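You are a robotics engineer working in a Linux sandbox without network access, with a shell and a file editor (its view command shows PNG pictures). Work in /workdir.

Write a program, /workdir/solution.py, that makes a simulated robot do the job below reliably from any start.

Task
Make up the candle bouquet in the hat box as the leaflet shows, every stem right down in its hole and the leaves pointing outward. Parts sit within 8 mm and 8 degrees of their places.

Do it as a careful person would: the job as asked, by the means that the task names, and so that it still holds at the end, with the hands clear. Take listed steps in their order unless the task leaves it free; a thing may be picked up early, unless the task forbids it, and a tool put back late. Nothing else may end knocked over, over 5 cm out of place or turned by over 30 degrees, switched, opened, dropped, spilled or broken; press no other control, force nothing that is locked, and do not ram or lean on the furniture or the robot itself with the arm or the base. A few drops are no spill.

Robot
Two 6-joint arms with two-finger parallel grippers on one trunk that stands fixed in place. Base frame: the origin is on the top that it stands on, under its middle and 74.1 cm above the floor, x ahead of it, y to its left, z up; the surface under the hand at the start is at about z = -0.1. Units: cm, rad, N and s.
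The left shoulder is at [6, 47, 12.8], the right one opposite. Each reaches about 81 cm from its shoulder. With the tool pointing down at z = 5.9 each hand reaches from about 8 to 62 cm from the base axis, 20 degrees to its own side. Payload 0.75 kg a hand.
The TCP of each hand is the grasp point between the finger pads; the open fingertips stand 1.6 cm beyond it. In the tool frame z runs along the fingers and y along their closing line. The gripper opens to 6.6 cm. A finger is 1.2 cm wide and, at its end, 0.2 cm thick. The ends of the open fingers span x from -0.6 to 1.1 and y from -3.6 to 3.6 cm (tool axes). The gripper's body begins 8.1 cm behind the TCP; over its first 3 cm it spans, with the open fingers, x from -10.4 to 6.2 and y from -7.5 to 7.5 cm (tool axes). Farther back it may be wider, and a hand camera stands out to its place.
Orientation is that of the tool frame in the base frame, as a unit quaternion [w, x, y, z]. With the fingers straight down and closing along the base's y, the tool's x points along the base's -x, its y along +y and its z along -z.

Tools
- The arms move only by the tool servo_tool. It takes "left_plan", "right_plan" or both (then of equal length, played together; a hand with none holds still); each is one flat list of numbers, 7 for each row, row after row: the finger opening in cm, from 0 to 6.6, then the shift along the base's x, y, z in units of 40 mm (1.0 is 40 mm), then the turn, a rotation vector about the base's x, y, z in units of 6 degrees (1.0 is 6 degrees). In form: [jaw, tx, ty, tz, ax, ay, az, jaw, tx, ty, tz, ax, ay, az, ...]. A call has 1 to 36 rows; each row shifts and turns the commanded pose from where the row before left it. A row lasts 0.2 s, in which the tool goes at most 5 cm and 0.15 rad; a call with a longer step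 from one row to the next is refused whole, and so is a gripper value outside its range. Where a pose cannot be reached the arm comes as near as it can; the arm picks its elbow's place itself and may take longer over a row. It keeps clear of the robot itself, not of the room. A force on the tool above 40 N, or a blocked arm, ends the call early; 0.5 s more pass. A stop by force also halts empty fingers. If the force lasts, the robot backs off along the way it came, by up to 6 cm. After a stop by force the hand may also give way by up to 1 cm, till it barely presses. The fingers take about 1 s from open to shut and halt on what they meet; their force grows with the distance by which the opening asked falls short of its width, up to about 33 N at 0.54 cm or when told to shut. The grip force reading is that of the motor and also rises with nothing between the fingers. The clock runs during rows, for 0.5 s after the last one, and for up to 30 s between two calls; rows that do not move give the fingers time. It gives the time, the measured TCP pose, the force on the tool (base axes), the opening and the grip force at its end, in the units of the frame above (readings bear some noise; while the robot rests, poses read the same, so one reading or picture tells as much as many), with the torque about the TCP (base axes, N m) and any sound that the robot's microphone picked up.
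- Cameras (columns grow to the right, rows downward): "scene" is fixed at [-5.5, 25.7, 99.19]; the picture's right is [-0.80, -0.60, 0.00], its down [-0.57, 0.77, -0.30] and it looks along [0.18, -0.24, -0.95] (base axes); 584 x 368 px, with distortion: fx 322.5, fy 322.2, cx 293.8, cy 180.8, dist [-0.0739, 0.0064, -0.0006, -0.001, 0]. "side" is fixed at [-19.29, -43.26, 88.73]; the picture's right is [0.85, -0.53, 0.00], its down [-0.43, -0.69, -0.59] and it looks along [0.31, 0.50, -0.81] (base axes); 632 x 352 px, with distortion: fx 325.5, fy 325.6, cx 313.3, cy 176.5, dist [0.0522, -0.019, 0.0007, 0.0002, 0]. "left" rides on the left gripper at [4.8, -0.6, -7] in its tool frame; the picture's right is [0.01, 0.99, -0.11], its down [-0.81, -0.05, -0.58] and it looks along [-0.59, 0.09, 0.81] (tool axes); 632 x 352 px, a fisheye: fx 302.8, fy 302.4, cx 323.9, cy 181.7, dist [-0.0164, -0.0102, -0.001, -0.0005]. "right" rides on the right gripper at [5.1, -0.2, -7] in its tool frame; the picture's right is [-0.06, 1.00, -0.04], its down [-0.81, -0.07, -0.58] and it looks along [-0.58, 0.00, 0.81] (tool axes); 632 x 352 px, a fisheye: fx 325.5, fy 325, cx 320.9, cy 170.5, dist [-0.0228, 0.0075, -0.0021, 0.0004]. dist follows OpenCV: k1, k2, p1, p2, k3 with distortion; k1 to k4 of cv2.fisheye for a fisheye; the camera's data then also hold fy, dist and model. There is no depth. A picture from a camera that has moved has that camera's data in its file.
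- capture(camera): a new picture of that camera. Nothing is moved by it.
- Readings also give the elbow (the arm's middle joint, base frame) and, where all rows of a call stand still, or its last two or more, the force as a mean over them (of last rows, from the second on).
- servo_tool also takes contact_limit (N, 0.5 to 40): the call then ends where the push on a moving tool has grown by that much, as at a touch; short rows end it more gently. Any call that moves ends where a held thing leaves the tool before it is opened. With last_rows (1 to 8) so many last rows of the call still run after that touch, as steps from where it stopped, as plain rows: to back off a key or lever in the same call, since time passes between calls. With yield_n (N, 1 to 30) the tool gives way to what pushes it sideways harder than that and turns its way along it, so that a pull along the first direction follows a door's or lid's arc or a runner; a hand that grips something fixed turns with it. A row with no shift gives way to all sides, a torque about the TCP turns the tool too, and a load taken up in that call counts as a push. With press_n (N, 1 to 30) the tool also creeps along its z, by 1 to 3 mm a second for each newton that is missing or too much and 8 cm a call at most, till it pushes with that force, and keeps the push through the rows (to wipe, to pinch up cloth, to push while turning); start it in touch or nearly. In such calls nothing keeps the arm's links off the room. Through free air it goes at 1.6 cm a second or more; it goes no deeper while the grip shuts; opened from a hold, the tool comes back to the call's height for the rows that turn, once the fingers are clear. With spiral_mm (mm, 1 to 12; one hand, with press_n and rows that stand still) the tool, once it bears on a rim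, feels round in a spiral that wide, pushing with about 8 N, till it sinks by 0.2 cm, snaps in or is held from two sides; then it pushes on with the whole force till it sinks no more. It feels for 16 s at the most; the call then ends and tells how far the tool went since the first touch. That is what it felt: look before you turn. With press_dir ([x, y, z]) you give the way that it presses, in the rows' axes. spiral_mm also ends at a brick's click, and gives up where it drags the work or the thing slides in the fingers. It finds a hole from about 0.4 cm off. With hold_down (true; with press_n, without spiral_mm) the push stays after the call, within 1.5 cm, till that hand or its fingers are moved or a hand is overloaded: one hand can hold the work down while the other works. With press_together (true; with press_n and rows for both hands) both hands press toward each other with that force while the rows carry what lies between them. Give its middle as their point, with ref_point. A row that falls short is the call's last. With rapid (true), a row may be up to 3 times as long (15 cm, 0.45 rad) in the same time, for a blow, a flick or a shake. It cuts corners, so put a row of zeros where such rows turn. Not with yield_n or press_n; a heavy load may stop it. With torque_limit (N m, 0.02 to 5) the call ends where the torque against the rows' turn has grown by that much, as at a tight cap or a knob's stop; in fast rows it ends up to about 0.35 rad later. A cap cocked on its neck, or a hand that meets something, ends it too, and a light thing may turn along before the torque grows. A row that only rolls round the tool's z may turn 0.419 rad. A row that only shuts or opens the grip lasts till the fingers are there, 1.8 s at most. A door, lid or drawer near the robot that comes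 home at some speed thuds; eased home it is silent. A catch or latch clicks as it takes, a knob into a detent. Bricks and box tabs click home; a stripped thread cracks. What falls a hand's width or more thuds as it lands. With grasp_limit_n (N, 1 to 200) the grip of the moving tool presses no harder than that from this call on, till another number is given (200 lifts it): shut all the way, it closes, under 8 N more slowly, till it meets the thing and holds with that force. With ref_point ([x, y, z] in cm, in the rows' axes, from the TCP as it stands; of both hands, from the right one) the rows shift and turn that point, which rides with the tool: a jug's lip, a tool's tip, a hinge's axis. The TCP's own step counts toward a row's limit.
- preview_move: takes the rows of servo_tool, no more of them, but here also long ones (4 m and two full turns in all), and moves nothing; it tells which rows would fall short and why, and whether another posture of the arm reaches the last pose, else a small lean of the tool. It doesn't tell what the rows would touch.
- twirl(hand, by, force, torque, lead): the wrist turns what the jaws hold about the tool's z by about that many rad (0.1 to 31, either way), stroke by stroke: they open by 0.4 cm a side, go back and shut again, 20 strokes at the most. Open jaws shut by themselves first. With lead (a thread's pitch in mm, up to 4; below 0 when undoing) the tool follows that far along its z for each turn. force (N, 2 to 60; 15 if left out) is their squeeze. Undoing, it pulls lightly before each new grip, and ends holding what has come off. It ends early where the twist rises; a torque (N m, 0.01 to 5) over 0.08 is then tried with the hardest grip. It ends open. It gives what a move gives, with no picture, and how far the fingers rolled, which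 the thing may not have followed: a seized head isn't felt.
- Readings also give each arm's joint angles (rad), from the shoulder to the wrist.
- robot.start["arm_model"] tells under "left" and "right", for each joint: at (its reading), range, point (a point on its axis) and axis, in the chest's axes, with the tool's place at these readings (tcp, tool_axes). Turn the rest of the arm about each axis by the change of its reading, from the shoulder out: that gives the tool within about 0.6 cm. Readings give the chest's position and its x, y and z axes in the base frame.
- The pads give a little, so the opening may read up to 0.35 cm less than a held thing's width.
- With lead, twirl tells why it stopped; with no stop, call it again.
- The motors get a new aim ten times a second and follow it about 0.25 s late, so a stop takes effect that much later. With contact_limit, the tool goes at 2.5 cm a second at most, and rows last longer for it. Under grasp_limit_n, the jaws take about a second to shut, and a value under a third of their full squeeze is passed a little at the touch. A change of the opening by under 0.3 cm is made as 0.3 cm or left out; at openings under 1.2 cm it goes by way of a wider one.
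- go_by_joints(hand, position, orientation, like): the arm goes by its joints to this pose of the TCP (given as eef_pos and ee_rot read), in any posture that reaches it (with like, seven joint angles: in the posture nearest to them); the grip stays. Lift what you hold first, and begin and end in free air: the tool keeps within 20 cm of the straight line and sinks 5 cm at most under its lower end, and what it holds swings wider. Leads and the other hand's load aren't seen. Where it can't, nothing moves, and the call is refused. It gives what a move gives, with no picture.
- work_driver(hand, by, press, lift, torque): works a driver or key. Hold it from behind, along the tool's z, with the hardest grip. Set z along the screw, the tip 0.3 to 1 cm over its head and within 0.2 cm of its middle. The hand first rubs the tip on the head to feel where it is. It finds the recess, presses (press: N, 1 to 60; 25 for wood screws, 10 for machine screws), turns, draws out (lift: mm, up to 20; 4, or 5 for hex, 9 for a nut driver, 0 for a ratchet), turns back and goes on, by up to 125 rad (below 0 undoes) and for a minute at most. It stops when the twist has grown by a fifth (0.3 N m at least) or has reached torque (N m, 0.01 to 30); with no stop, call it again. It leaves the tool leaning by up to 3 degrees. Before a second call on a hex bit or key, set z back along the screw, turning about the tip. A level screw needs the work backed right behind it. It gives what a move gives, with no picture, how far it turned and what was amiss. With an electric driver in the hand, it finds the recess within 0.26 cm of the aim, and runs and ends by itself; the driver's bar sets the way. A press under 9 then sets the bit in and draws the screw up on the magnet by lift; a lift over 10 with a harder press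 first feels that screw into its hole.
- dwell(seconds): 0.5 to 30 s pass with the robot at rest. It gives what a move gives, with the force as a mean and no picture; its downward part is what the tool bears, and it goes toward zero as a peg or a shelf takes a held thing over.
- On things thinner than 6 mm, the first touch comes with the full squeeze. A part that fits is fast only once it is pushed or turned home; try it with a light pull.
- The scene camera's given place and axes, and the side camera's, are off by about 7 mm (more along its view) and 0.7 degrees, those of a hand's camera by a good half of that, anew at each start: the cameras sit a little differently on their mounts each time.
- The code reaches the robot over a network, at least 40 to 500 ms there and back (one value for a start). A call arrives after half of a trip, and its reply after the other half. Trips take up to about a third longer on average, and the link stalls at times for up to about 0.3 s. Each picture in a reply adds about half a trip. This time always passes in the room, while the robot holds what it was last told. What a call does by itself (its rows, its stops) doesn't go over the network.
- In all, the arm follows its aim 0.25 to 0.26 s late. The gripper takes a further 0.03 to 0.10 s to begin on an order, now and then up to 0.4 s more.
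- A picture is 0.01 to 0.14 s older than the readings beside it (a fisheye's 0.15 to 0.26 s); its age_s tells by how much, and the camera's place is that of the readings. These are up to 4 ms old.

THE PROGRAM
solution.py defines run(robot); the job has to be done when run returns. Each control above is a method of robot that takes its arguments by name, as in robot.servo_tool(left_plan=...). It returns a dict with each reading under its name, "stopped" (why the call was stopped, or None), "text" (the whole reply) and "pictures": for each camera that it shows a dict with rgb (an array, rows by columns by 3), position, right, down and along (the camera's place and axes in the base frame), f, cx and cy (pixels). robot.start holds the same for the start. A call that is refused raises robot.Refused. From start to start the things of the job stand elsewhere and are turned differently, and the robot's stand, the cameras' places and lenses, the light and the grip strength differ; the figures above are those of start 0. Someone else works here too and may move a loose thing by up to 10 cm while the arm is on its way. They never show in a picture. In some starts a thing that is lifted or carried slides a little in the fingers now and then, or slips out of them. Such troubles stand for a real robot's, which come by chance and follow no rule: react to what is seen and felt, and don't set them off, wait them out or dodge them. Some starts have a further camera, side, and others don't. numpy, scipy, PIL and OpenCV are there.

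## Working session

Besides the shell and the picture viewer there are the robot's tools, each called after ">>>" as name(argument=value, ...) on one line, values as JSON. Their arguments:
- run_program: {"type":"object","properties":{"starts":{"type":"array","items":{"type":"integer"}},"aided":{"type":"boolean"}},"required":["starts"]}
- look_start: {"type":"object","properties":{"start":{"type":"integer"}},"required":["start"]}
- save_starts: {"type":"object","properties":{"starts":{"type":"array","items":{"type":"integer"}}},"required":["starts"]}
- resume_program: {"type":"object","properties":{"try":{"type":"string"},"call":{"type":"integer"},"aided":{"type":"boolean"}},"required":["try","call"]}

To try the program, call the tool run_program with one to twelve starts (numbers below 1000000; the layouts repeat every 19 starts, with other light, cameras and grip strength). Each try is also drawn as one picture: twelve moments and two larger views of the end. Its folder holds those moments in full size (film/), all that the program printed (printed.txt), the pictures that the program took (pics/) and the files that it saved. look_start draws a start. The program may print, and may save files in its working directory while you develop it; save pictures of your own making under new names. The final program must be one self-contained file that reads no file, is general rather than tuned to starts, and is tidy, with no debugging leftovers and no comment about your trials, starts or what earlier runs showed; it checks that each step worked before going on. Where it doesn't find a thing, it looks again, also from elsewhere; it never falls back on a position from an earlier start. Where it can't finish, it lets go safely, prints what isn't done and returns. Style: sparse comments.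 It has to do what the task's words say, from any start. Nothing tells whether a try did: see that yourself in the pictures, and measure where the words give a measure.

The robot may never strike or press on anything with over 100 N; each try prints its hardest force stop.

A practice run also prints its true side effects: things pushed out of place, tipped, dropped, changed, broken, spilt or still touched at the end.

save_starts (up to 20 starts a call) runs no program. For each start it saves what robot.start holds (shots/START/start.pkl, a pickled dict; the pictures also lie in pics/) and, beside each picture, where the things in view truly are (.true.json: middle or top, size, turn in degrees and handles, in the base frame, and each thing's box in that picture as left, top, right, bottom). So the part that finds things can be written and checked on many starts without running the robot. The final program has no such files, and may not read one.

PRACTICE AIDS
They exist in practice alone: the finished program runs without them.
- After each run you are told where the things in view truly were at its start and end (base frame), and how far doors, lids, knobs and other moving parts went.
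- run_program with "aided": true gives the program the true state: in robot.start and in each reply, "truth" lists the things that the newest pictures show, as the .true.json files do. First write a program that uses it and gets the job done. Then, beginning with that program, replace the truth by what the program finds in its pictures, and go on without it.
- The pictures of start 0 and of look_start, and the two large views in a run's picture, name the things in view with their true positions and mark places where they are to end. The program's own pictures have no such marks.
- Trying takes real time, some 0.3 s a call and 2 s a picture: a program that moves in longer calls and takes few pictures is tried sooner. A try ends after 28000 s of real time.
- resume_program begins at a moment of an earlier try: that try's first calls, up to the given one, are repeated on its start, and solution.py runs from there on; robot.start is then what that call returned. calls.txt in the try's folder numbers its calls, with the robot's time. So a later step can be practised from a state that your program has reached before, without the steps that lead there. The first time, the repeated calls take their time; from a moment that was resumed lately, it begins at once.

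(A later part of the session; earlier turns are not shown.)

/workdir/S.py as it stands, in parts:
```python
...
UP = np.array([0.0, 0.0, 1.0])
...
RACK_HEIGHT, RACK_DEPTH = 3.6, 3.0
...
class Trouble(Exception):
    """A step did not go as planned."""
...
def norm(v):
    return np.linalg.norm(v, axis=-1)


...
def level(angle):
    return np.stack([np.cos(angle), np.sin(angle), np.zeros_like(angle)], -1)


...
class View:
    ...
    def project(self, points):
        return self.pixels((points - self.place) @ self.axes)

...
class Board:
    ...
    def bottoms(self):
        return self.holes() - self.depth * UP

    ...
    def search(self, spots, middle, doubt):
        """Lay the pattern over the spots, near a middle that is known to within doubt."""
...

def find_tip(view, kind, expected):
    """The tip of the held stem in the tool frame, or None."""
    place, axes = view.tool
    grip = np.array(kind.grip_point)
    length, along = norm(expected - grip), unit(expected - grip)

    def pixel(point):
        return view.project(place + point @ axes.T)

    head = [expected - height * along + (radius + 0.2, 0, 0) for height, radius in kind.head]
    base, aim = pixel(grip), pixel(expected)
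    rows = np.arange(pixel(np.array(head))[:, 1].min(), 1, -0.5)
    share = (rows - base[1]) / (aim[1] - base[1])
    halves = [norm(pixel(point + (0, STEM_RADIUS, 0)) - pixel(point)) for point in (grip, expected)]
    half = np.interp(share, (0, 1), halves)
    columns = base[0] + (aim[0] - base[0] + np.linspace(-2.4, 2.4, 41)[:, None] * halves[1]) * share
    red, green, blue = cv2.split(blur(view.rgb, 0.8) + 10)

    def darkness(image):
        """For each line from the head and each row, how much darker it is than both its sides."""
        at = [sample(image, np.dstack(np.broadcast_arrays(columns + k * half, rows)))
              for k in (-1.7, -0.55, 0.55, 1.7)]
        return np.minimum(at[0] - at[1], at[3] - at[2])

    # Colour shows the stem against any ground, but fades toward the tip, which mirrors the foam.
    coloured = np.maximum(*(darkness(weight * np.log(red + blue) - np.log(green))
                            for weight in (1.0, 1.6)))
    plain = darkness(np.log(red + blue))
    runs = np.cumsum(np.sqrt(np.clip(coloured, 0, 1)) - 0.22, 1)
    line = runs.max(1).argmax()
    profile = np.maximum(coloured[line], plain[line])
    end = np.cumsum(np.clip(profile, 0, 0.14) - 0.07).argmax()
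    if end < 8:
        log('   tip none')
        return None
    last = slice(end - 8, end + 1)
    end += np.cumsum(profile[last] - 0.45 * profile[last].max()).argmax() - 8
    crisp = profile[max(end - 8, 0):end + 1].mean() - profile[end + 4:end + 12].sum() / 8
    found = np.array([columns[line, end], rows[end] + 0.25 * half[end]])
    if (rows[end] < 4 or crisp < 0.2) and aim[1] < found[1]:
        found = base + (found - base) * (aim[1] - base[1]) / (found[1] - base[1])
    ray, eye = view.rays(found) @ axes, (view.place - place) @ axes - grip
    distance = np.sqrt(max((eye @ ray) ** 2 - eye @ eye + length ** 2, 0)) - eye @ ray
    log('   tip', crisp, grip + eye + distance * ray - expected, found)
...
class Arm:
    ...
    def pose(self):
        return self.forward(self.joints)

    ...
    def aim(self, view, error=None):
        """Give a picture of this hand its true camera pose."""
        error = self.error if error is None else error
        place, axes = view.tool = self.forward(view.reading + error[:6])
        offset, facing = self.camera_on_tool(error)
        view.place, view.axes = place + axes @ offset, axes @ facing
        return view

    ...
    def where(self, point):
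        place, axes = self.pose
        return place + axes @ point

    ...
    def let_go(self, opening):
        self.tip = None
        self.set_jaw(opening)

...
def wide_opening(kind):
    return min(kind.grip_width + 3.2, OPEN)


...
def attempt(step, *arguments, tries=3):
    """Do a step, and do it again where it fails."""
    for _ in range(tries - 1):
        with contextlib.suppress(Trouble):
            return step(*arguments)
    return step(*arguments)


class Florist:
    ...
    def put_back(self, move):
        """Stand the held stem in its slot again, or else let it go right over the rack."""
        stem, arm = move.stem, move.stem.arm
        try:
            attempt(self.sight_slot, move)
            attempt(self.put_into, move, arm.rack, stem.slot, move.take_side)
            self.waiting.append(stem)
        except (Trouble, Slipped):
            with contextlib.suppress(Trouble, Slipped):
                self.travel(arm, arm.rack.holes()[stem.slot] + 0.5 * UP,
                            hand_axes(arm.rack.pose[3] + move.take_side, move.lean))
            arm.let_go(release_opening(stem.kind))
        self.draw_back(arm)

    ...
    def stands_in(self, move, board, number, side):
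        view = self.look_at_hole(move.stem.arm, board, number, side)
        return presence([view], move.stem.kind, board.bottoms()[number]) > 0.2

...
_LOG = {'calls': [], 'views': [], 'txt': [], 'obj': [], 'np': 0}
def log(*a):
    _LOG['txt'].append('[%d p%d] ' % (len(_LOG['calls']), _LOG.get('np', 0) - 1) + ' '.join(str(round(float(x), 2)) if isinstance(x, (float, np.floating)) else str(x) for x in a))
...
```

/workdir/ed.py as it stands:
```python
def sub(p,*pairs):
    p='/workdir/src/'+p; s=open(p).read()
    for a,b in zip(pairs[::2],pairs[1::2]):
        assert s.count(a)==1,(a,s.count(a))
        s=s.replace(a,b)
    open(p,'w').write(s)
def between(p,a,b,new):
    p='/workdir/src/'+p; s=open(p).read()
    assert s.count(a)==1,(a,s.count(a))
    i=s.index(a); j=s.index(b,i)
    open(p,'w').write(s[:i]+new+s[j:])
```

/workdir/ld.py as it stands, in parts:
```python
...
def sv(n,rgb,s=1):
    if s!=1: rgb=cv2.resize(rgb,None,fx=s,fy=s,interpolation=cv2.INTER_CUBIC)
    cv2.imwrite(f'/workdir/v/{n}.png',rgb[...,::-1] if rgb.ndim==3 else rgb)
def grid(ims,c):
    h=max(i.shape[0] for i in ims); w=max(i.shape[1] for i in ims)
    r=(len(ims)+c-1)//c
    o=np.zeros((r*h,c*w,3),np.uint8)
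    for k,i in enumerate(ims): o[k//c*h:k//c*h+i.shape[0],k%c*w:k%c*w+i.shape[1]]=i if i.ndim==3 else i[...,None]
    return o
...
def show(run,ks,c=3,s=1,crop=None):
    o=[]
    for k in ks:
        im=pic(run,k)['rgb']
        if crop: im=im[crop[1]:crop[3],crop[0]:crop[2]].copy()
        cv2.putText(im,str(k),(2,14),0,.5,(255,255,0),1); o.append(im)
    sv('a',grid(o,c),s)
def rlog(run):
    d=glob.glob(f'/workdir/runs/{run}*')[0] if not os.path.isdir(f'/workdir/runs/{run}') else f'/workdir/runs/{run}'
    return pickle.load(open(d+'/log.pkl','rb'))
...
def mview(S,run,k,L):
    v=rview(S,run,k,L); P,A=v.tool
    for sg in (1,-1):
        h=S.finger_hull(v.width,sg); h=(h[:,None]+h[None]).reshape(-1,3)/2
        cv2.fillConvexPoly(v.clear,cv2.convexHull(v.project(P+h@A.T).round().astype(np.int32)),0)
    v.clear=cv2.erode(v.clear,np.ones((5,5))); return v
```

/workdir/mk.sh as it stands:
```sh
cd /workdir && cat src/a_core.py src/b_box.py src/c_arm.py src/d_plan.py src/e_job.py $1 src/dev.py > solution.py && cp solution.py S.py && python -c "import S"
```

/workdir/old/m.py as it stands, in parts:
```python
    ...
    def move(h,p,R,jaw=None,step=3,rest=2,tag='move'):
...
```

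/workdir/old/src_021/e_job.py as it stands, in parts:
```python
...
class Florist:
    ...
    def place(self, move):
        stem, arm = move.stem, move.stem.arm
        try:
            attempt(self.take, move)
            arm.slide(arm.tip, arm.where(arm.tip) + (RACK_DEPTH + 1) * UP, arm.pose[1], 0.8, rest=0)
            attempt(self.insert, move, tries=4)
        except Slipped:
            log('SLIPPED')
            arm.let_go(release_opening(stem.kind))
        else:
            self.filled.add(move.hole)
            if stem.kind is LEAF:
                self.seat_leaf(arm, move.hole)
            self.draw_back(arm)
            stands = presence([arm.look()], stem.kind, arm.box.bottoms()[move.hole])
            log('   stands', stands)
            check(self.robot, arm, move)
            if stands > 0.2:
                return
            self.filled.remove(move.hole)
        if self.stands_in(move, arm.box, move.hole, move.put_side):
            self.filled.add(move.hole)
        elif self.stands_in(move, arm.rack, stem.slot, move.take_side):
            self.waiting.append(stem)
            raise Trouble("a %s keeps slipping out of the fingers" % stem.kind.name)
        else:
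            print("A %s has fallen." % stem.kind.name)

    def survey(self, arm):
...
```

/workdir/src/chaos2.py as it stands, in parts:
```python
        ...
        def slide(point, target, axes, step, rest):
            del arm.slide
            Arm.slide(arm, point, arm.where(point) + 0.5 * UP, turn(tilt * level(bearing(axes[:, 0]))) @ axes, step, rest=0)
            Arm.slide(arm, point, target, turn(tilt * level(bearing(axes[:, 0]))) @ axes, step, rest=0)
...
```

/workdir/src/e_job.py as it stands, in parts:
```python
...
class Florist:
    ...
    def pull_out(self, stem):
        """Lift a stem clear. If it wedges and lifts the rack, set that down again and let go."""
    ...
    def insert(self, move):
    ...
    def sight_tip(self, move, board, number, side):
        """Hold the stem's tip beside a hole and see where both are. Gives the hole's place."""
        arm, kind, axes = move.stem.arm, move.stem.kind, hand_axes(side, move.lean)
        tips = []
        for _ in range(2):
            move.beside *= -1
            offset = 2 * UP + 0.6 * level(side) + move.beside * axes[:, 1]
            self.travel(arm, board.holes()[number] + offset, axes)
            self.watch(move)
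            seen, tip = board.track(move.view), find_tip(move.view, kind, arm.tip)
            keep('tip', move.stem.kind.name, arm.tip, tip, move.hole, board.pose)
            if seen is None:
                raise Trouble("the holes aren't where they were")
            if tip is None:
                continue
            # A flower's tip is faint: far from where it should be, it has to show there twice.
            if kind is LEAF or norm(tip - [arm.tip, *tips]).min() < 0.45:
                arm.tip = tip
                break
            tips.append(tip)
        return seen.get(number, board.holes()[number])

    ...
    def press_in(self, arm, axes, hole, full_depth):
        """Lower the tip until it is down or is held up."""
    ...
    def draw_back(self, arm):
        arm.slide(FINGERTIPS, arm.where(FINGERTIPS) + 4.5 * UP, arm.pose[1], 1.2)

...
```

```bash
cd /workdir && grep -c "tip none" runs/02[045]*/log.txt | awk -F: '{s+=$2} END {print s}'; python - <<'E'
from ed import *
sub('b_box.py',
'''def find_tip(view, kind, expected):
    """The tip of the held stem in the tool frame, or None."""''',
'''def find_tip(view, kind, expected, reach=2.4):
    """The held stem's tip in the tool frame, or None. It is sought so many radii to each side."""''',
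'''    columns = base[0] + (aim[0] - base[0] + np.linspace(-2.4, 2.4, 41)[:, None] * halves[1]) * share
''','''    aside = np.arange(-reach, reach + 0.01, 0.12)[:, None] * halves[1]
    columns = base[0] + (aim[0] - base[0] + aside) * share
''',
'''        log('   tip none')
        return None
''','''        log('   tip none')
        return find_tip(view, kind, expected, 2 * reach) if reach < 3 else None
''')
sub('e_job.py',
'''board.bottoms()[number]) > 0.2''','''board.bottoms()[number]) > 0.3''',
'''        attempt(self.sight_slot, move)
        if self.stands_in(move, arm.rack, stem.slot, move.take_side):
            self.waiting.append(stem)
            raise Trouble("a %s keeps slipping out of the fingers" % stem.kind.name)
        return self.stands_in(move, arm.box, move.hole, move.put_side)
''','''        if self.stands_in(move, arm.box, move.hole, move.put_side):
            return True
        attempt(self.sight_slot, move)
        if self.stands_in(move, arm.rack, stem.slot, move.take_side):
            self.waiting.append(stem)
            raise Trouble("a %s keeps slipping out of the fingers" % stem.kind.name)
        return False
''')
E
sh mk.sh; python - <<'E'
from ld import *
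import S
np.set_printoptions(suppress=True, precision=2, linewidth=220)
K={k.name:k for k in S.ORDER}
for run,ks in (('026_start1998',(96,97,105,106,108,109)),('026_start3017',(121,122,130,131,133,134))):
    L=rlog(run)
    for o in L['obj']:
        if o[0]=='tip' and o[1] in ks:
            t=S.find_tip(mview(S,run,o[1],L),K[o[2][0]],o[2][1]); print(run,o[1],None if t is None else t-o[2][1],S._LOG['txt'][-1][:22])
show('026_start3017',[121,122,130,137],4,1.2,(150,0,450,250))
E
```

```text
3
026_start1998 96 [-0.52  0.99  0.01] [0 p-1]    tip 0.31 [-
026_start1998 97 [ 0.21  1.1  -0.07] [0 p-1]    tip 0.57 [ 
026_start1998 105 [-0.3   0.97 -0.  ] [0 p-1]    tip 0.36 [-
026_start1998 106 [ 0.05 -0.46 -0.02] [0 p-1]    tip 0.19 [ 
026_start1998 108 [-0.26  0.95 -0.01] [0 p-1]    tip 0.4 [-0
026_start1998 109 [ 0.39  1.08 -0.09] [0 p-1]    tip 0.23 [ 
026_start3017 121 [ 0.56 -1.01 -0.13] [0 p-1]    tip 0.73 [ 
026_start3017 122 [-0.54 -0.87  0.01] [0 p-1]    tip 0.23 [-
026_start3017 130 [ 0.51 -0.96 -0.11] [0 p-1]    tip 0.37 [ 
026_start3017 131 [-0.52 -0.87  0.01] [0 p-1]    tip 0.37 [-
026_start3017 133 [-0.74 -0.88  0.02] [0 p-1]    tip 0.24 [-
026_start3017 134 [-0.55 -0.84  0.01] [0 p-1]    tip 0.22 [-
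```

View /workdir/v/a.png

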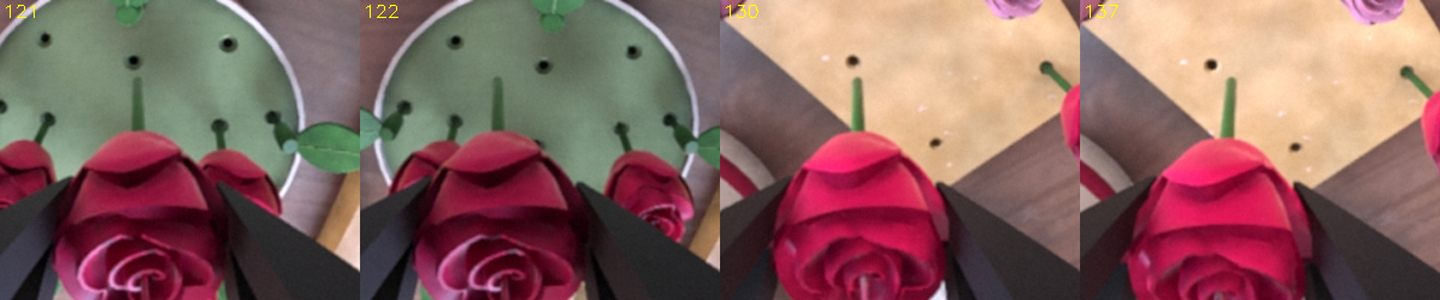

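```bash
cd /workdir && python - <<'E'
from ed import *
sub('b_box.py','expected, 2 * reach)','expected, 3 * reach)')
E
sh mk.sh; grep -l "tip none" runs/02[045]*/log.txt; python - <<'E'
from ld import *
import S
np.set_printoptions(suppress=True, precision=2, linewidth=220)
K={k.name:k for k in S.ORDER}
for d in sorted(glob.glob('runs/02[0456]*')):
    run=d[5:]; L=rlog(run)
    for o in L['obj']:
        if o[0]=='tip' and o[2][2] is None:
            t=S.find_tip(mview(S,run,o[1],L),K[o[2][0]],o[2][1]); print(run,o[2][0],o[1],None if t is None else t-o[2][1],S._LOG['txt'][-1][10:20])
E
```

```text
runs/024_start1998/log.txt
024_start1998 red rose 147 [ 0.51  0.92 -0.22]  tip 0.18 
024_start1998 red rose 148 [ 0.31  0.97 -0.16]  tip 0.15 
024_start1998 red rose 172 [ 0.05  0.74 -0.01]  tip 0.22 
026_start1998 white rose 96 [-0.52  1.04  0.01]  tip 0.31 
026_start1998 white rose 97 [ 0.2   1.16 -0.07]  tip 0.79 
026_start1998 white rose 105 [-0.3   0.97 -0.  ]  tip 0.36 
026_start1998 white rose 108 [-0.26  0.95 -0.01]  tip 0.4 [
026_start1998 white rose 109 [ 0.39  1.08 -0.09]  tip 0.23 
026_start1998 white rose 115 [ 0.11  0.9  -0.04]  tip 0.33 
026_start1998 white rose 116 [-0.36  0.83  0.01]  tip 0.27 
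026_start3017 red rose 121 [ 0.56 -1.01 -0.13]  tip 0.73 
026_start3017 red rose 122 [-0.54 -0.87  0.01]  tip 0.23 
026_start3017 red rose 130 [ 0.51 -0.96 -0.11]  tip 0.37 
026_start3017 red rose 131 [-0.52 -0.87  0.01]  tip 0.37 
026_start3017 red rose 133 [-0.74 -0.88  0.02]  tip 0.24 
026_start3017 red rose 134 [-0.55 -0.84  0.01]  tip 0.22 
```

```bash
cd /workdir && python - <<'E'
from ed import *
sub('b_box.py',
'''def find_tip(view, kind, expected, reach=2.4):
    """The held stem's tip in the tool frame, or None. It is sought so many radii to each side."""''',
'''def find_tip(view, kind, expected, widely=False):
    """The tip of the held stem in the tool frame, or None."""''',
'''    aside = np.arange(-reach, reach + 0.01, 0.12)[:, None] * halves[1]
    columns = base[0] + (aim[0] - base[0] + aside) * share
''','''    at_grip, at_tip = (range(-4, 5), range(-60, 61)) if widely else ([0], range(-20, 21))
    aside = np.array([a * (1 - share) + 0.12 * b * share for a in at_grip for b in at_tip])
    columns = base[0] + (aim[0] - base[0]) * share + aside * halves[1]
''',
'''find_tip(view, kind, expected, 3 * reach) if reach < 3 else None''','''None if widely else find_tip(view, kind, expected, widely=True)''')
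E
sh mk.sh; python - <<'E'
from ld import *
import S
np.set_printoptions(suppress=True, precision=2, linewidth=220)
K={k.name:k for k in S.ORDER}; dev=[]
for d in sorted(glob.glob('runs/026*')):
    run=d[5:]; L=rlog(run)
    for o in L['obj']:
        if o[0]=='tip':
            t=S.find_tip(mview(S,run,o[1],L),K[o[2][0]],o[2][1])
            if o[2][2] is None: print(run,o[2][0],o[1],None if t is None else t-o[2][1],S._LOG['txt'][-1][10:20])
            else: dev.append(np.linalg.norm(t-o[2][2]))
print(np.percentile(dev,[50,90,100]))
E
```

```text
026_start1998 white rose 96 [-0.52  1.    0.01]  tip 0.33 
026_start1998 white rose 97 [ 0.2   1.16 -0.07]  tip 0.79 
026_start1998 white rose 105 [-0.3   0.95 -0.  ]  tip 0.39 
026_start1998 white rose 108 [-0.26  0.95 -0.01]  tip 0.4 [
026_start1998 white rose 109 [ 0.39  1.08 -0.09]  tip 0.23 
026_start1998 white rose 115 [ 0.12  0.84 -0.04]  tip 0.36 
026_start1998 white rose 116 [-0.32  0.76  0.01]  tip 0.24 
026_start3017 red rose 121 [ 0.52 -1.1  -0.13]  tip 1.18 
026_start3017 red rose 122 [-0.54 -0.86  0.01]  tip 0.23 
026_start3017 red rose 130 [ 0.57 -1.11 -0.14]  tip 0.89 
026_start3017 red rose 131 [-0.52 -0.91  0.01]  tip 0.31 
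026_start3017 red rose 133 [ 0.04 -1.21 -0.07]  tip 0.79 
026_start3017 red rose 134 [-0.55 -0.83  0.01]  tip 0.22 
[0.   0.   0.03]
```

```bash
cd /workdir && python - <<'E'
from ld import *
import S
np.set_printoptions(suppress=True, precision=2, linewidth=220)
K={k.name:k for k in S.ORDER}; ims=[]
for run,ks in (('026_start1998',(96,97,105,108)),('026_start3017',(121,122,130,131))):
    L=rlog(run)
    for o in L['obj']:
        if o[0]=='tip' and o[1] in ks:
            v=mview(S,run,o[1],L); S._LOG['txt'].clear(); t=S.find_tip(v,K[o[2][0]],o[2][1]); print(o[1],o[2][1],S._LOG['txt'])
            im=cv2.resize(v.rgb.astype(np.uint8)[0:150,240:360],None,fx=3,fy=3,interpolation=cv2.INTER_CUBIC)
            for p,c in ((o[2][1],(0,0,255)),(t,(255,255,0))):
                q=v.project(v.tool[0]+v.tool[1]@p); cv2.circle(im,(int((q[0]-240)*3),int(q[1]*3)),3,c,-1)
            ims.append(im)
sv('a',grid(ims,4))
E
```

```text
96 [ 1.64 -0.07 13.2 ] ['[0 p-1]    tip none', '[0 p-1]    tip 0.33 [-0.52  1.    0.01] [307.88  65.91]']
97 [ 1.64 -0.07 13.2 ] ['[0 p-1]    tip none', '[0 p-1]    tip 0.79 [ 0.2   1.16 -0.07] [309.51  55.37]']
105 [ 1.62 -0.07 13.01] ['[0 p-1]    tip none', '[0 p-1]    tip 0.39 [-0.3   0.95 -0.  ] [307.03  63.73]']
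108 [ 1.62 -0.07 13.01] ['[0 p-1]    tip none', '[0 p-1]    tip 0.4 [-0.26  0.95 -0.01] [307.01  63.17]']
121 [ 1.49  0.01 11.04] ['[0 p-1]    tip none', '[0 p-1]    tip 1.18 [ 0.52 -1.1  -0.13] [260.42  48.47]']
122 [ 1.49  0.01 11.04] ['[0 p-1]    tip none', '[0 p-1]    tip 0.23 [-0.54 -0.86  0.01] [264.4   65.52]']
130 [ 1.48  0.01 11.01] ['[0 p-1]    tip none', '[0 p-1]    tip 0.89 [ 0.57 -1.11 -0.14] [260.27  47.84]']
131 [ 1.48  0.01 10.99] ['[0 p-1]    tip none', '[0 p-1]    tip 0.31 [-0.52 -0.91  0.01] [263.47  65.59]']
```

View /workdir/v/a.png

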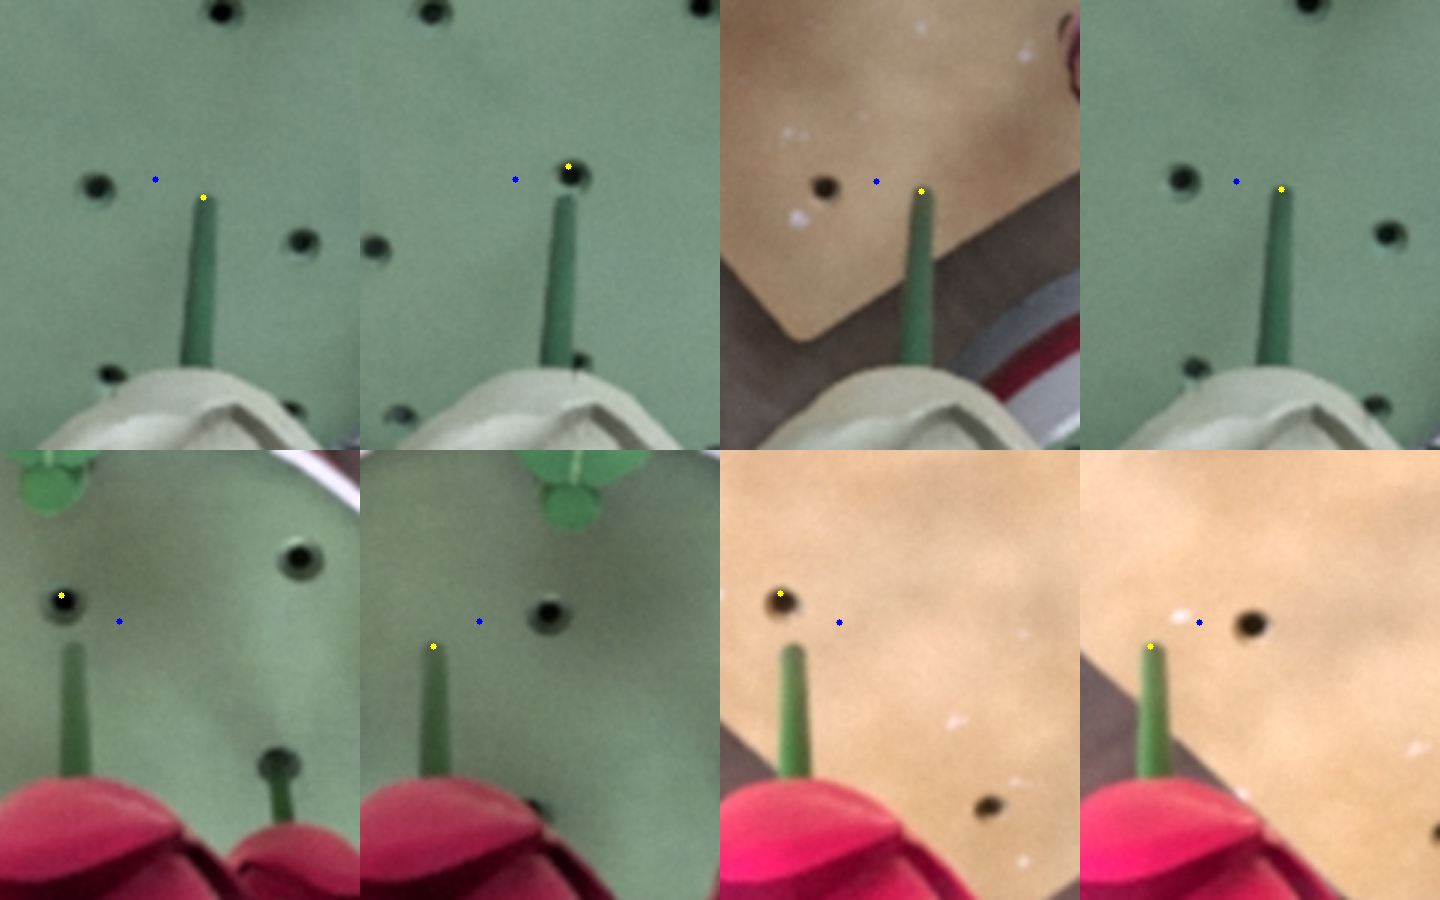

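```bash
cd /workdir && python - <<'E'
from ed import *
sub('b_box.py',
'''def find_tip(view, kind, expected, widely=False):
    """The tip of the held stem in the tool frame, or None."""''',
'''def find_tip(view, kind, expected, reach=2.4):
    """The held stem's tip in the tool frame, or None. It is sought so many radii to each side."""''',
'''    at_grip, at_tip = (range(-4, 5), range(-60, 61)) if widely else ([0], range(-20, 21))
    aside = np.array([a * (1 - share) + 0.12 * b * share for a in at_grip for b in at_tip])
    columns = base[0] + (aim[0] - base[0]) * share + aside * halves[1]
''','''    aside = np.arange(-reach, reach + 0.01, 0.12)[:, None] * halves[1]
    columns = base[0] + (aim[0] - base[0] + aside) * share
''',
'''None if widely else find_tip(view, kind, expected, widely=True)''','''find_tip(view, kind, expected, 3 * reach) if reach < 3 else None''')
sub('e_job.py',
'''        tips = []
        for _ in range(2):
            move.beside *= -1
            offset = 2 * UP + 0.6 * level(side) + move.beside * axes[:, 1]
''','''        last = arm.tip
        for _ in range(3):
            move.beside *= -1
            offset = 2 * UP + 0.6 * level(side) + (move.beside + arm.tip[1] - last[1]) * axes[:, 1]
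''',
'''norm(tip - [arm.tip, *tips]).min()''','''norm(tip - [arm.tip, last]).min()''',
'''            tips.append(tip)
''','''            last = tip
''')
E
sh mk.sh src/chaos2.py; sed -n '/def sight_tip/,/def put_into/p' src/e_job.py
```

```text
    def sight_tip(self, move, board, number, side):
        """Hold the stem's tip beside a hole and see where both are. Gives the hole's place."""
        arm, kind, axes = move.stem.arm, move.stem.kind, hand_axes(side, move.lean)
        last = arm.tip
        for _ in range(3):
            move.beside *= -1
            offset = 2 * UP + 0.6 * level(side) + (move.beside + arm.tip[1] - last[1]) * axes[:, 1]
            self.travel(arm, board.holes()[number] + offset, axes)
            self.watch(move)
            seen, tip = board.track(move.view), find_tip(move.view, kind, arm.tip)
            keep('tip', move.stem.kind.name, arm.tip, tip, move.hole, board.pose)
            if seen is None:
                raise Trouble("the holes aren't where they were")
            if tip is None:
                continue
            # A flower's tip is faint: far from where it should be, it has to show there twice.
            if kind is LEAF or norm(tip - [arm.tip, last]).min() < 0.45:
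                arm.tip = tip
                break
            last = tip
        return seen.get(number, board.holes()[number])

    def put_into(self, move, board, number, side):
```

>>> run_program(starts=[23,1998,31], aided=true)

```text
start 23: the program ran to its end; ended at 1318 s after 843 calls; force stops 0; side effects: none; picture: runs/027_start23/film.png
truly, at the start (base frame, cm): hat box middle [19.5, -5.0, 2.7], turned -86.0 degrees; wax leaf middle [7.2, 26.9, 4.3], turned 172.0 degrees; wax leaf middle [6.0, 19.0, 4.3], turned 171.0 degrees; wax leaf middle [14.1, 25.9, 4.3], turned 172.0 degrees; wax leaf middle [-0.2, -24.2, 4.3], turned 175.0 degrees; wax leaf middle [-0.9, -32.2, 4.3], turned 175.0 degrees; stem rosebud middle [14.9, 17.6, 5.3], turned 82.0 degrees; stem rosebud middle [23.1, 24.4, 5.3], turned 135.0 degrees; stem rosebud middle [8.9, -25.1, 5.3], turned -119.0 degrees; stem rosebud middle [8.1, -33.0, 5.3], turned -116.0 degrees; stem rosebud middle [15.9, -25.6, 5.3], turned -34.0 degrees; stem rose middle [21.8, 16.5, 6.4], turned 81.0 degrees; stem rose middle [30.1, 23.6, 6.4], turned 135.0 degrees; stem rose middle [28.9, 15.5, 6.4], turned -172.0 degrees; stem rose middle [15.0, -33.5, 6.4], turned -90.0 degrees; stem rose middle [22.0, -34.4, 6.4], turned -44.0 degrees
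truly, at the end (base frame, cm): hat box middle [19.4, -5.1, 2.7], turned -87.0 degrees; wax leaf middle [10.7, 0.6, 6.6], turned 145.0 degrees; wax leaf middle [29.7, -4.5, 6.6], turned 5.0 degrees; wax leaf middle [21.9, 5.0, 6.5], turned 78.0 degrees; wax leaf middle [23.2, -14.7, 6.6], turned -68.0 degrees; wax leaf middle [11.2, -11.5, 6.5], turned -145.0 degrees; stem rosebud middle [16.5, 2.4, 7.5], turned 96.0 degrees; stem rosebud middle [11.3, -5.6, 7.5], turned -170.0 degrees; stem rosebud middle [8.5, -32.5, 3.7], turned -145.0 degrees; stem rosebud middle [17.4, -13.0, 7.5], turned 29.0 degrees; stem rosebud middle [26.2, -9.6, 7.5], turned -8.0 degrees; stem rose middle [24.4, -4.8, 8.6], turned 3.0 degrees; stem rose middle [20.6, 0.0, 8.6], turned 88.0 degrees; stem rose middle [14.8, -2.2, 8.6], turned -153.0 degrees; stem rose middle [15.3, -8.5, 8.6], turned 114.0 degrees; stem rose middle [21.4, -10.0, 8.6], turned -112.0 degrees
Stopped: a bud isn't in its slot.
Not done: the bouquet lacks bud.

start 1998: the program ran to its end; ended at 1025 s after 650 calls; force stops 0; side effects: none; picture: runs/027_start1998/film.png
truly, at the start (base frame, cm): hat box middle [18.5, -6.0, 3.1], turned -89.0 degrees; wax leaf middle [-2.7, 27.0, 4.7], turned -169.0 degrees; wax leaf middle [-1.2, 19.1, 4.7], turned -169.0 degrees; wax leaf middle [4.1, 28.3, 4.7], turned -169.0 degrees; wax leaf middle [-0.5, -23.3, 4.7], turned 179.0 degrees; wax leaf middle [-0.6, -31.3, 4.7], turned 179.0 degrees; stem rosebud middle [7.6, 20.9, 5.7], turned 101.0 degrees; stem rosebud middle [13.1, 30.1, 5.7], turned 154.0 degrees; stem rosebud middle [8.6, -23.6, 5.7], turned 159.0 degrees; stem rosebud middle [8.6, -31.5, 5.7], turned -112.0 degrees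; stem rosebud middle [15.6, -23.7, 5.7], turned -53.0 degrees; stem rose middle [14.7, 22.3, 6.8], turned 89.0 degrees; stem rose middle [20.0, 31.5, 6.8], turned 174.0 degrees; stem rose middle [21.3, 23.6, 6.8], turned -170.0 degrees; stem rose middle [15.4, -31.6, 6.8], turned -112.0 degrees; stem rose middle [22.4, -31.8, 6.8], turned -59.0 degrees
truly, at the end (base frame, cm): hat box middle [18.5, -6.0, 3.1], turned -90.0 degrees; wax leaf middle [21.6, 3.9, 6.9], turned 75.0 degrees; wax leaf middle [28.9, -5.9, 6.9], turned 2.0 degrees; wax leaf middle [10.1, 0.1, 6.9], turned 144.0 degrees; wax leaf middle [10.1, -12.1, 6.9], turned -146.0 degrees; wax leaf middle [21.8, -15.9, 6.9], turned -69.0 degrees; stem rosebud middle [8.6, 21.5, 5.7], turned 102.0 degrees; stem rosebud middle [13.9, 30.7, 5.7], turned 150.0 degrees; stem rosebud middle [7.6, -23.4, 5.7], turned 162.0 degrees; stem rosebud middle [8.0, -31.3, 5.7], turned -109.0 degrees; stem rosebud middle [14.7, -23.2, 5.7], turned -49.0 degrees; stem rose middle [14.4, -2.9, 9.0], turned 130.0 degrees; stem rose middle [20.1, 31.9, 8.5], turned 47.0 degrees; stem rose middle [20.2, -0.9, 9.0], turned 116.0 degrees; stem rose middle [14.4, -9.0, 9.0], turned 76.0 degrees; stem rose middle [20.3, -10.9, 9.0], turned 95.0 degrees
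Stopped: the fingers didn't close on the red rose.
Not done: the bouquet lacks red rose, bud, bud, bud, bud, bud.

start 31: the program ran to its end; ended at 1058 s after 678 calls; force stops 0; side effects: none; picture: runs/027_start31/film.png
truly, at the start (base frame, cm): hat box middle [17.1, 4.5, 2.6], turned -82.0 degrees; wax leaf middle [-4.4, 29.2, 4.3], turned -175.0 degrees; wax leaf middle [-3.7, 21.2, 4.3], turned -175.0 degrees; wax leaf middle [2.6, 29.8, 4.3], turned -175.0 degrees; wax leaf middle [-1.5, -22.4, 4.3], turned -177.0 degrees; wax leaf middle [-1.2, -30.4, 4.3], turned -178.0 degrees; stem rosebud middle [5.5, 22.1, 5.2], turned 83.0 degrees; stem rosebud middle [11.7, 30.7, 5.2], turned 148.0 degrees; stem rosebud middle [7.5, -22.0, 5.2], turned -146.0 degrees; stem rosebud middle [7.7, -30.1, 5.2], turned -135.0 degrees; stem rosebud middle [14.7, -21.9, 5.2], turned -28.0 degrees; stem rose middle [12.5, 22.7, 6.3], turned 113.0 degrees; stem rose middle [18.7, 31.4, 6.3], turned 148.0 degrees; stem rose middle [19.3, 23.4, 6.3], turned -159.0 degrees; stem rose middle [14.7, -29.9, 6.3], turned -109.0 degrees; stem rose middle [21.8, -29.9, 6.3], turned -54.0 degrees
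truly, at the end (base frame, cm): hat box middle [17.1, 4.6, 2.6], turned -81.0 degrees; wax leaf middle [9.6, -2.6, 6.5], turned -137.0 degrees; wax leaf middle [27.3, 6.0, 6.5], turned 6.0 degrees; wax leaf middle [21.8, -4.7, 6.5], turned -62.0 degrees; wax leaf middle [7.8, 9.2, 6.5], turned 158.0 degrees; wax leaf middle [18.6, 14.9, 6.5], turned 84.0 degrees; stem rosebud middle [6.6, 23.3, 5.2], turned 80.0 degrees; stem rosebud middle [11.4, 32.8, 5.2], turned 146.0 degrees; stem rosebud middle [5.6, -22.2, 5.2], turned -149.0 degrees; stem rosebud middle [5.8, -30.3, 5.2], turned -134.0 degrees; stem rosebud middle [12.6, -22.0, 5.2], turned -29.0 degrees; stem rose middle [22.3, 5.3, 8.5], turned -6.0 degrees; stem rose middle [20.7, 27.7, 4.4], turned -6.0 degrees; stem rose middle [13.4, 0.8, 8.5], turned -49.0 degrees; stem rose middle [12.3, 7.0, 8.5], turned -13.0 degrees; stem rose middle [19.4, 0.1, 8.5], turned -107.0 degrees
Stopped: a red rose isn't in its slot.
Not done: the bouquet lacks red rose, bud, bud, bud, bud, bud.
```

```bash
cd /workdir && for r in 23 1998 31; do echo "== $r"; grep -h "MOVE\|CHAOS\|pull\|RETRY\|ODD" runs/027_start$r/log.txt | sed -E 's/^\[([0-9]+) p([0-9]+)\] +/p\2 /; s/MOVE (.)[a-z]* ?(rose)? (left|right) slot (.) hole ([0-9]+).*/M\1\3\4>\5/; s/CHAOS //; s/RETRY //; s/pull \[ *[-0-9.]+ +[-0-9.]+ +([-0-9.]+) *\]/F\1/' | tr '\n' ' ' | cut -c1-2300; echo; done
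```

```text
== 23
p29 Mlright1>9 p32 jam -8.06 p32 F-9.5 p32 a leaf sticks in its slot p32 Mlright1>6 p38 a leaf isn't in its slot p38 Mlright1>10 p41 F-4.7 p46 Mlright0>6 p49 jam -8.28 p49 F-8.6 p49 a leaf sticks in its slot p49 Mlright0>9 p52 F-5.2 p58 Mlleft3>7 p61 F-4.6 p63 slip in hole p67 Mlleft1>8 p70 jam -6.04 p70 F-9.6 p70 a leaf sticks in its slot p70 Mlleft0>8 p76 a leaf isn't in its slot p76 Mlleft0>6 p79 F-3.5 p86 Mlleft1>8 p89 F-3.9 p94 Mwright7>0 p97 slip in slot p100 a white rose keeps slipping out of the fingers p100 Mwright7>0 p103 F-4.3 p105 slip in hole p107 Mrright6>5 p110 jam 7.59 p110 F-9.9 p110 a red rose sticks in its slot p110 Mrright6>4 p116 a red rose isn't in its slot p116 Mrright6>5 p119 F-4. p123 Mrright4>4 p126 jam 8.47 p126 F-11.1 p126 a red rose sticks in its slot p126 Mrright4>4 p129 F-3.7 p133 Mrleft7>2 p136 jam -5.97 p136 F-4.6 p139 slip in hole p141 Mrleft6>3 p144 jam -7.07 p144 F-4.2 p149 Mrleft4>1 p149 rack [-4.98 -1.97  0.   -0.25] [16.69 21.16  2.8  -0.14] p155 a red rose isn't in its slot p155 Mrleft4>1 p158 F-2.8 p162 Mbleft2>12 p165 jam 5.29 p165 F-3.5 p169 Mbleft5>11 p169 rack [ 0.18 -3.01  0.   -0.05] [16.11 20.85  2.8  -0.17] p175 a bud isn't in its slot p175 Mbleft5>13 p178 F-3.6 p182 Mbright3>15 p185 jam 6.19 p185 F-11.1 p185 ODD {'heard': 'thud'} None p185 a bud sticks in its slot p185 Mbright3>14 p191 a bud isn't in its slot p191 Mbright5>15 p194 jam 5.76 p194 F-3.6 p199 Mbright3>11 p205 a bud isn't in its slot p205 Mbright3>11 p211 a bud isn't in its slot p211 Mbright2>14 p214 F-4. p218 Mbright3>11 p224 a bud isn't in its slot p224 Mbright3>11 p230 a bud isn't in its slot 

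== 1998
p29 Mlright1>9 p32 F-3.8 p34 slip in hole p37 Mlright0>10 p40 jam 4.09 p40 F-4. p45 Mlleft0>8 p48 jam 8.01 p48 F-9.1 p48 a leaf sticks in its slot p48 Mlleft0>7 p54 a leaf isn't in its slot p54 Mlleft0>6 p57 F-3.1 p64 Mlleft1>8 p67 slip in slot p70 a leaf keeps slipping out of the fingers p70 Mlleft1>7 p73 F-4.2 p75 slip in hole p80 Mlleft3>8 p83 F-3.2 p90 Mwright7>0 p93 jam 7.92 p93 F-3.8 p98 Mrright6>4 p104 a red rose isn't in its slot p104 Mrright6>5 p107 F-4. p111 Mrright4>4 p114 F-3.5 p118 Mrleft6>2 p121 jam -4.02 p121 F-3.3 p125 Mrleft4>3 p128 F-3.1 p132 Mrleft7>1 p135 jam -6.44 p135 F-4.3 p139 a red rose doesn't go into its hole p149 a red rose doesn't go into its hole p154 a red rose doesn't go into its hole p159 a red rose doesn't go into its hole p162 a red rose doesn't go into its hole p164 a red rose doesn't go into its hole p166 Mrleft7>1 p168 the fingers didn't close on the red rose p168 Mrleft7>1 p170 the fingers didn't close on the red rose p170 Mrleft7>1 p172 the fingers didn't close on the red rose p172 Mrleft7>1 p178 a red rose isn't in its slot p178 Mrleft7>1 p180 the fingers didn't close on the red rose 

== 31
p29 Mlright1>9 p32 jam -7.28 p32 F-9.1 p32 a leaf sticks in its slot p32 Mlright1>10 p38 a leaf isn't in its slot p38 Mlright1>8 p41 F-4.1 p43 slip in hole p47 Mlright0>6 p50 jam -6.76 p50 F-9.4 p50 a leaf sticks in its slot p50 Mlright0>10 p56 a leaf isn't in its slot p56 Mlright0>7 p59 F-3.4 p67 Mlleft0>9 p70 jam 8.59 p70 F-8.7 p70 a leaf sticks in its slot p70 Mlleft0>10 p76 a leaf isn't in its slot p76 Mlleft0>6 p79 F-3.2 p81 slip in hole p84 Mlleft3>10 p87 jam 5.32 p87 F-3.4 p94 Mlleft1>9 p97 jam -5.68 p97 F-3.6 p103 Mwright7>0 p103 rack [ 2.6   2.16  0.   -0.03] [  8.74 -26.21   2.71   0.03] p109 a white rose isn't in its slot p109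 Mwright7>0 p112 F-2.7 p114 slip in hole p116 Mrright6>4 p119 slip in slot p122 a red rose keeps slipping out of the fingers p122 Mrright6>5 p125 F-3.8 p127 slip in hole p129 Mrright4>4 p129 rack [ 2.69  4.64  0.   -0.04] [  8.77 -25.97   2.71   0.03] p135 a red rose isn't in its slot p135 Mrright4>3 p138 F-4. p140 slip in hole p142 Mrleft6>1 p142 rack [-1.68  3.26  0.   -0.01] [ 7.38 26.05  2.71  0.1 ] p148 a red rose isn't in its slot p148 Mrleft4>1 p151 jam 4.35 p151 F-3.3 p155 Mrleft6>4 p158 F-3.3 p160 slip in hole p162 Mrleft7>2 p165 jam -8.41 p165 F-9.6 p165 a red rose sticks in its slot p165 Mrleft7>2 p171 a red rose isn't in its slot p171 Mrleft7>2 p177 a red rose isn't in its slot p177 Mrleft7>2 p183 a red rose isn't in its slot p183 Mrleft7>2 p189 a red rose isn't in its slot p189 Mrleft7>2 p195 a red rose isn't in its slot 
```

```bash
cd /workdir && grep " p185\] " runs/027_start23/log.txt | cut -c1-110;  grep " p165\] " runs/027_start31/log.txt | cut -c1-110; grep " p126\] " runs/027_start23/log.txt | cut -c1-110;  grep -E " p1(3[6-9]|[45][0-9]|6[0-6])\] " runs/027_start1998/log.txt | grep "tip\|head\|depth\|RETRY" | cut -c1-110; python - <<'E'
from ld import *
show('027_start1998',[135,137,138,139,141,147,152,157],4,1.0,(150,0,480,300))
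E
```

```text
[698 p185] CHAOS jam 6.19
[700 p185]    pull [  0.2   1.3 -11.1]
[701 p185]    in 0.6 [ 0.11  0.16 -0.19] [1.2 1.2 2.1]
[702 p185]    in 0.6 [ 0.12  0.15 -0.2 ] [ 0.7 -1.  11.3]
[703 p185] ODD {'heard': 'thud'} None
[704 p185] RETRY a bud sticks in its slot
[704 p185] FAILED
[704 p185] MOVE bud right slot 3 hole 14 cost 0.91 [10.  0.  0.]
[609 p165] CHAOS jam -8.41
[611 p165]    pull [ 0.1 -0.7 -9.6]
[612 p165]    in 0.6 [-0.07 -0.18 -0.32] [-0.4 -0.5  1.8]
[613 p165]    in 1.2 [ 0.21 -0.71 -0.57] [-1.7 -2.8 19.6]
[615 p165] RETRY a red rose sticks in its slot
[615 p165] FAILED
[615 p165] MOVE red rose left slot 7 hole 2 cost 6.45 [ 10. -90.   0.]
[464 p126] CHAOS jam 8.47
[466 p126]    pull [  0.1   0.9 -11.1]
[467 p126]    in 0.6 [-0.02  0.12 -0.41] [ 0.9 -0.6 -5. ]
[468 p126]    in 1.2 [ 0.02  0.12 -1.07] [1.  0.1 2.6]
[469 p126]    in 2.0 [ 0.05  0.06 -1.83] [0.  0.2 8. ]
[470 p126]    in 3.0 [ 0.16 -0.02 -2.78] [ 2.  -2.4 15.8]
[472 p126] RETRY a red rose sticks in its slot
[472 p126] FAILED
[472 p126] MOVE red rose right slot 4 hole 4 cost 12.11 [18. 30.  0.]
[485 p137]    head [-0.16 -0.   -0.6 ] [-0.13 -0.   -0.61  0.04] 0.39 0.06 1
[485 p137]    tip 0.38 [ 0.52 -0.37 -0.16] [322.22   2.06]
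[489 p138]    head [-0. -0. -0.] [-0.  0.  0. -0.] 0.96 0.96 1
[489 p138]    tip 0.59 [ 0.52 -0.39 -0.16] [321.69   2.06]
[494 p139]    head [-0.01  0.   -0.04] [-0.02  0.   -0.04  0.12] 0.86 0.27 1
[494 p139]    depth -0.54 False
[495 p139] RETRY a red rose doesn't go into its hole
[511 p146]    head [ 0. -0.  0.] [-0.01 -0.    0.   -0.02] 0.81 0.81 0
[511 p146]    tip 1.13 [0.   0.02 0.  ] [322.16   2.33]
[517 p148]    head [ 0. -0.  0.] [ 0.   -0.    0.    0.01] 0.83 0.82 0
[517 p148]    tip 0.67 [ 0. -0. -0.] [322.12   2.32]
[522 p149]    head [-0.01  0.   -0.04] [-0.02  0.   -0.04  0.04] 0.88 0.62 1
[522 p149]    depth -0.26 False
[523 p149] RETRY a red rose doesn't go into its hole
[529 p151]    head [ 0. -0.  0.] [-0.02  0.    0.01 -0.03] 0.82 0.82 0
[529 p151]    tip 1.13 [ 0.01 -0.   -0.  ] [322.09   2.46]
[535 p153]    head [ 0.   -0.    0.01] [-0.   -0.    0.01  0.01] 0.82 0.82 0
[535 p153]    tip 0.65 [ 0.    0.02 -0.  ] [322.54   2.4 ]
[545 p154]    head [-0.02  0.   -0.05] [-0.02 -0.   -0.05  0.04] 0.88 0.47 1
[545 p154]    depth -0.27 False
[546 p154] RETRY a red rose doesn't go into its hole
[552 p156]    head [-0.  0. -0.] [-0.01 -0.    0.   -0.  ] 0.82 0.81 0
[552 p156]    tip 1.13 [ 0.03  0.02 -0.01] [323.01   2.2 ]
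[558 p158]    head [ 0. -0.  0.] [0.01 0.   0.   0.01] 0.81 0.8 0
[558 p158]    tip 0.68 [0.   0.02 0.  ] [323.48   2.2 ]
[567 p159]    head [-0.03  0.   -0.09] [-0.02 -0.01 -0.09  0.09] 0.8 0.15 1
[567 p159]    depth -0.23 False
[568 p159] RETRY a red rose doesn't go into its hole
[574 p161]    head [-0.01  0.   -0.02] [ 0.    0.   -0.02 -0.01] 0.76 0.75 0
[574 p161]    tip 1.09 [ 0.02 -0.   -0.01] [323.46   2.39]
[578 p162]    head [-0.03  0.   -0.11] [-0.04  0.01 -0.11  0.08] 0.74 0.15 1
[578 p162]    depth -0.05 False
[579 p162] RETRY a red rose doesn't go into its hole
[583 p163]    head [-0.01  0.   -0.03] [ 0.    0.   -0.03  0.  ] 0.86 0.82 0
[583 p163]    tip 1.08 [ 0.03 -0.22 -0.02] [319.36   2.51]
[586 p164]    head [-0.04  0.01 -0.13] [-0.06 -0.   -0.12  0.12] 0.74 0.01 1
[586 p164]    depth 0.03 False
[587 p164] RETRY a red rose doesn't go into its hole
[591 p165]    head [-0.01  0.   -0.02] [ 0.   -0.   -0.02  0.02] 0.88 0.85 0
[591 p165]    tip 0.98 [ 0.05 -0.22 -0.03] [315.17   2.43]
[597 p166]    head [-0.06  0.01 -0.17] [ 0.01 -0.05 -0.2   0.32] 0.62 0.05 1
[597 p166]    depth 2.93 False
```

View /workdir/v/a.png

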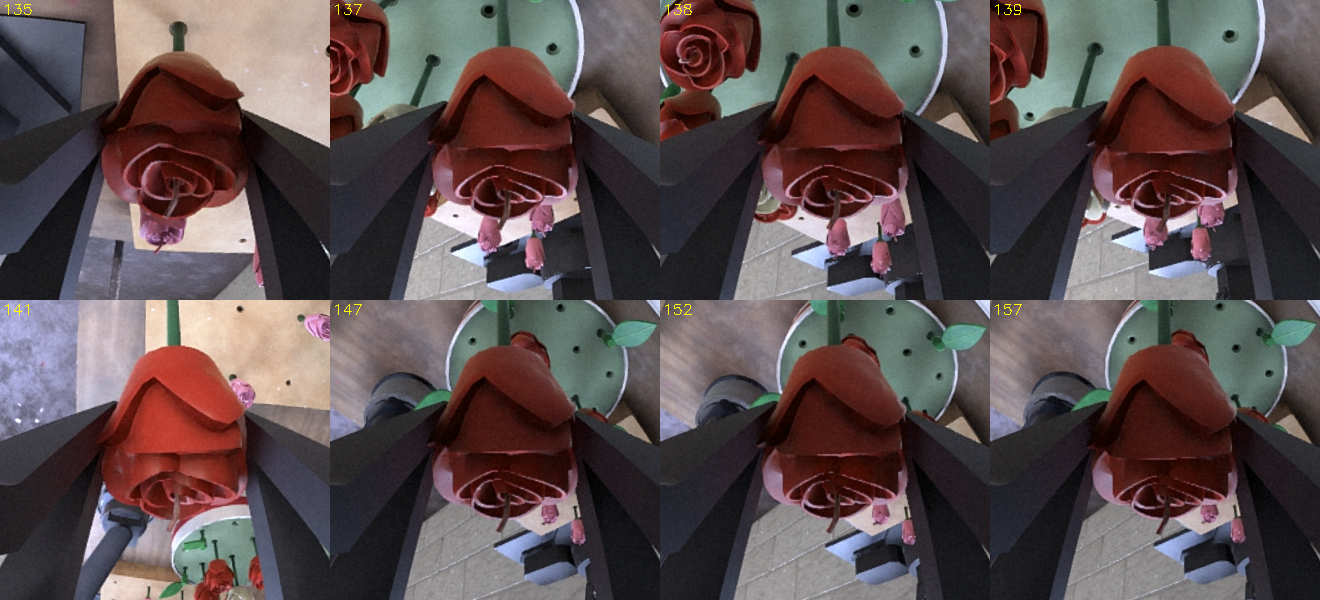

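```bash
cd /workdir && python - <<'E'
from ed import *
between('e_job.py','    def pull_out(self, stem):','    def insert(self, move):',
'''    def pull_out(self, stem):
        """Lift a stem clear. If it wedges and lifts the rack along, set that down again."""
        arm = stem.arm
        slot, axes = arm.where(arm.tip) + RACK_DEPTH * UP, arm.pose[1]
        for _ in range(4):
            arm.slide(arm.tip, slot + UP, axes, 0.8, rest=0)
            log('   pull', arm.force)
            if arm.force[2] > -6.3:
                return
            self.press_in(arm, axes, slot, RACK_DEPTH)
            if arm.where(arm.tip)[2] < slot[2] - 1.8:
                break
        arm.let_go(wide_opening(stem.kind))
        self.waiting.append(stem)
        self.draw_back(arm)
        raise Trouble("a %s sticks in its slot" % stem.kind.name)

''')
E
sh mk.sh src/chaos2.py; grep -E " p(9[89]|100)\] " runs/027_start1998/log.txt | cut -c1-120; python - <<'E'
import re,glob,numpy as np
rows=[]
for f in glob.glob('/workdir/runs/02[045]*/log.txt'):
    if '024_start1998' in f: continue
    first=False
    for t in open(f):
        if ' MOVE ' in t: kind=t.split('MOVE ')[1][0]; first=True
        m=re.search(r'tip ([-\d.]+) \[([^\]]*)\] \[([^\]]*)\]',t)
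        if m and first and kind!='l': first=False; rows.append([float(x) for x in (m[2]+' '+m[3]).split()])
a=np.array(rows); print(len(a),(a[:,4]<5).sum(),(a[:,4]<12).sum(),np.percentile(a[:,0],[0,1,50,99,100]),np.percentile(a[:,1],[0,1,99,100]))
E
```

```text
[338 p98]    stands 0.6
[338 p98] MOVE red rose right slot 6 hole 4 cost 0.13 [  6. -30.   0.]
[341 p99]    there 0.98
[341 p99]    track 5 []  0.0
384 15 31 [-0.82   -0.3334  0.01    0.3317  1.3   ] [-0.21   -0.16    0.1217  0.19  ]
```

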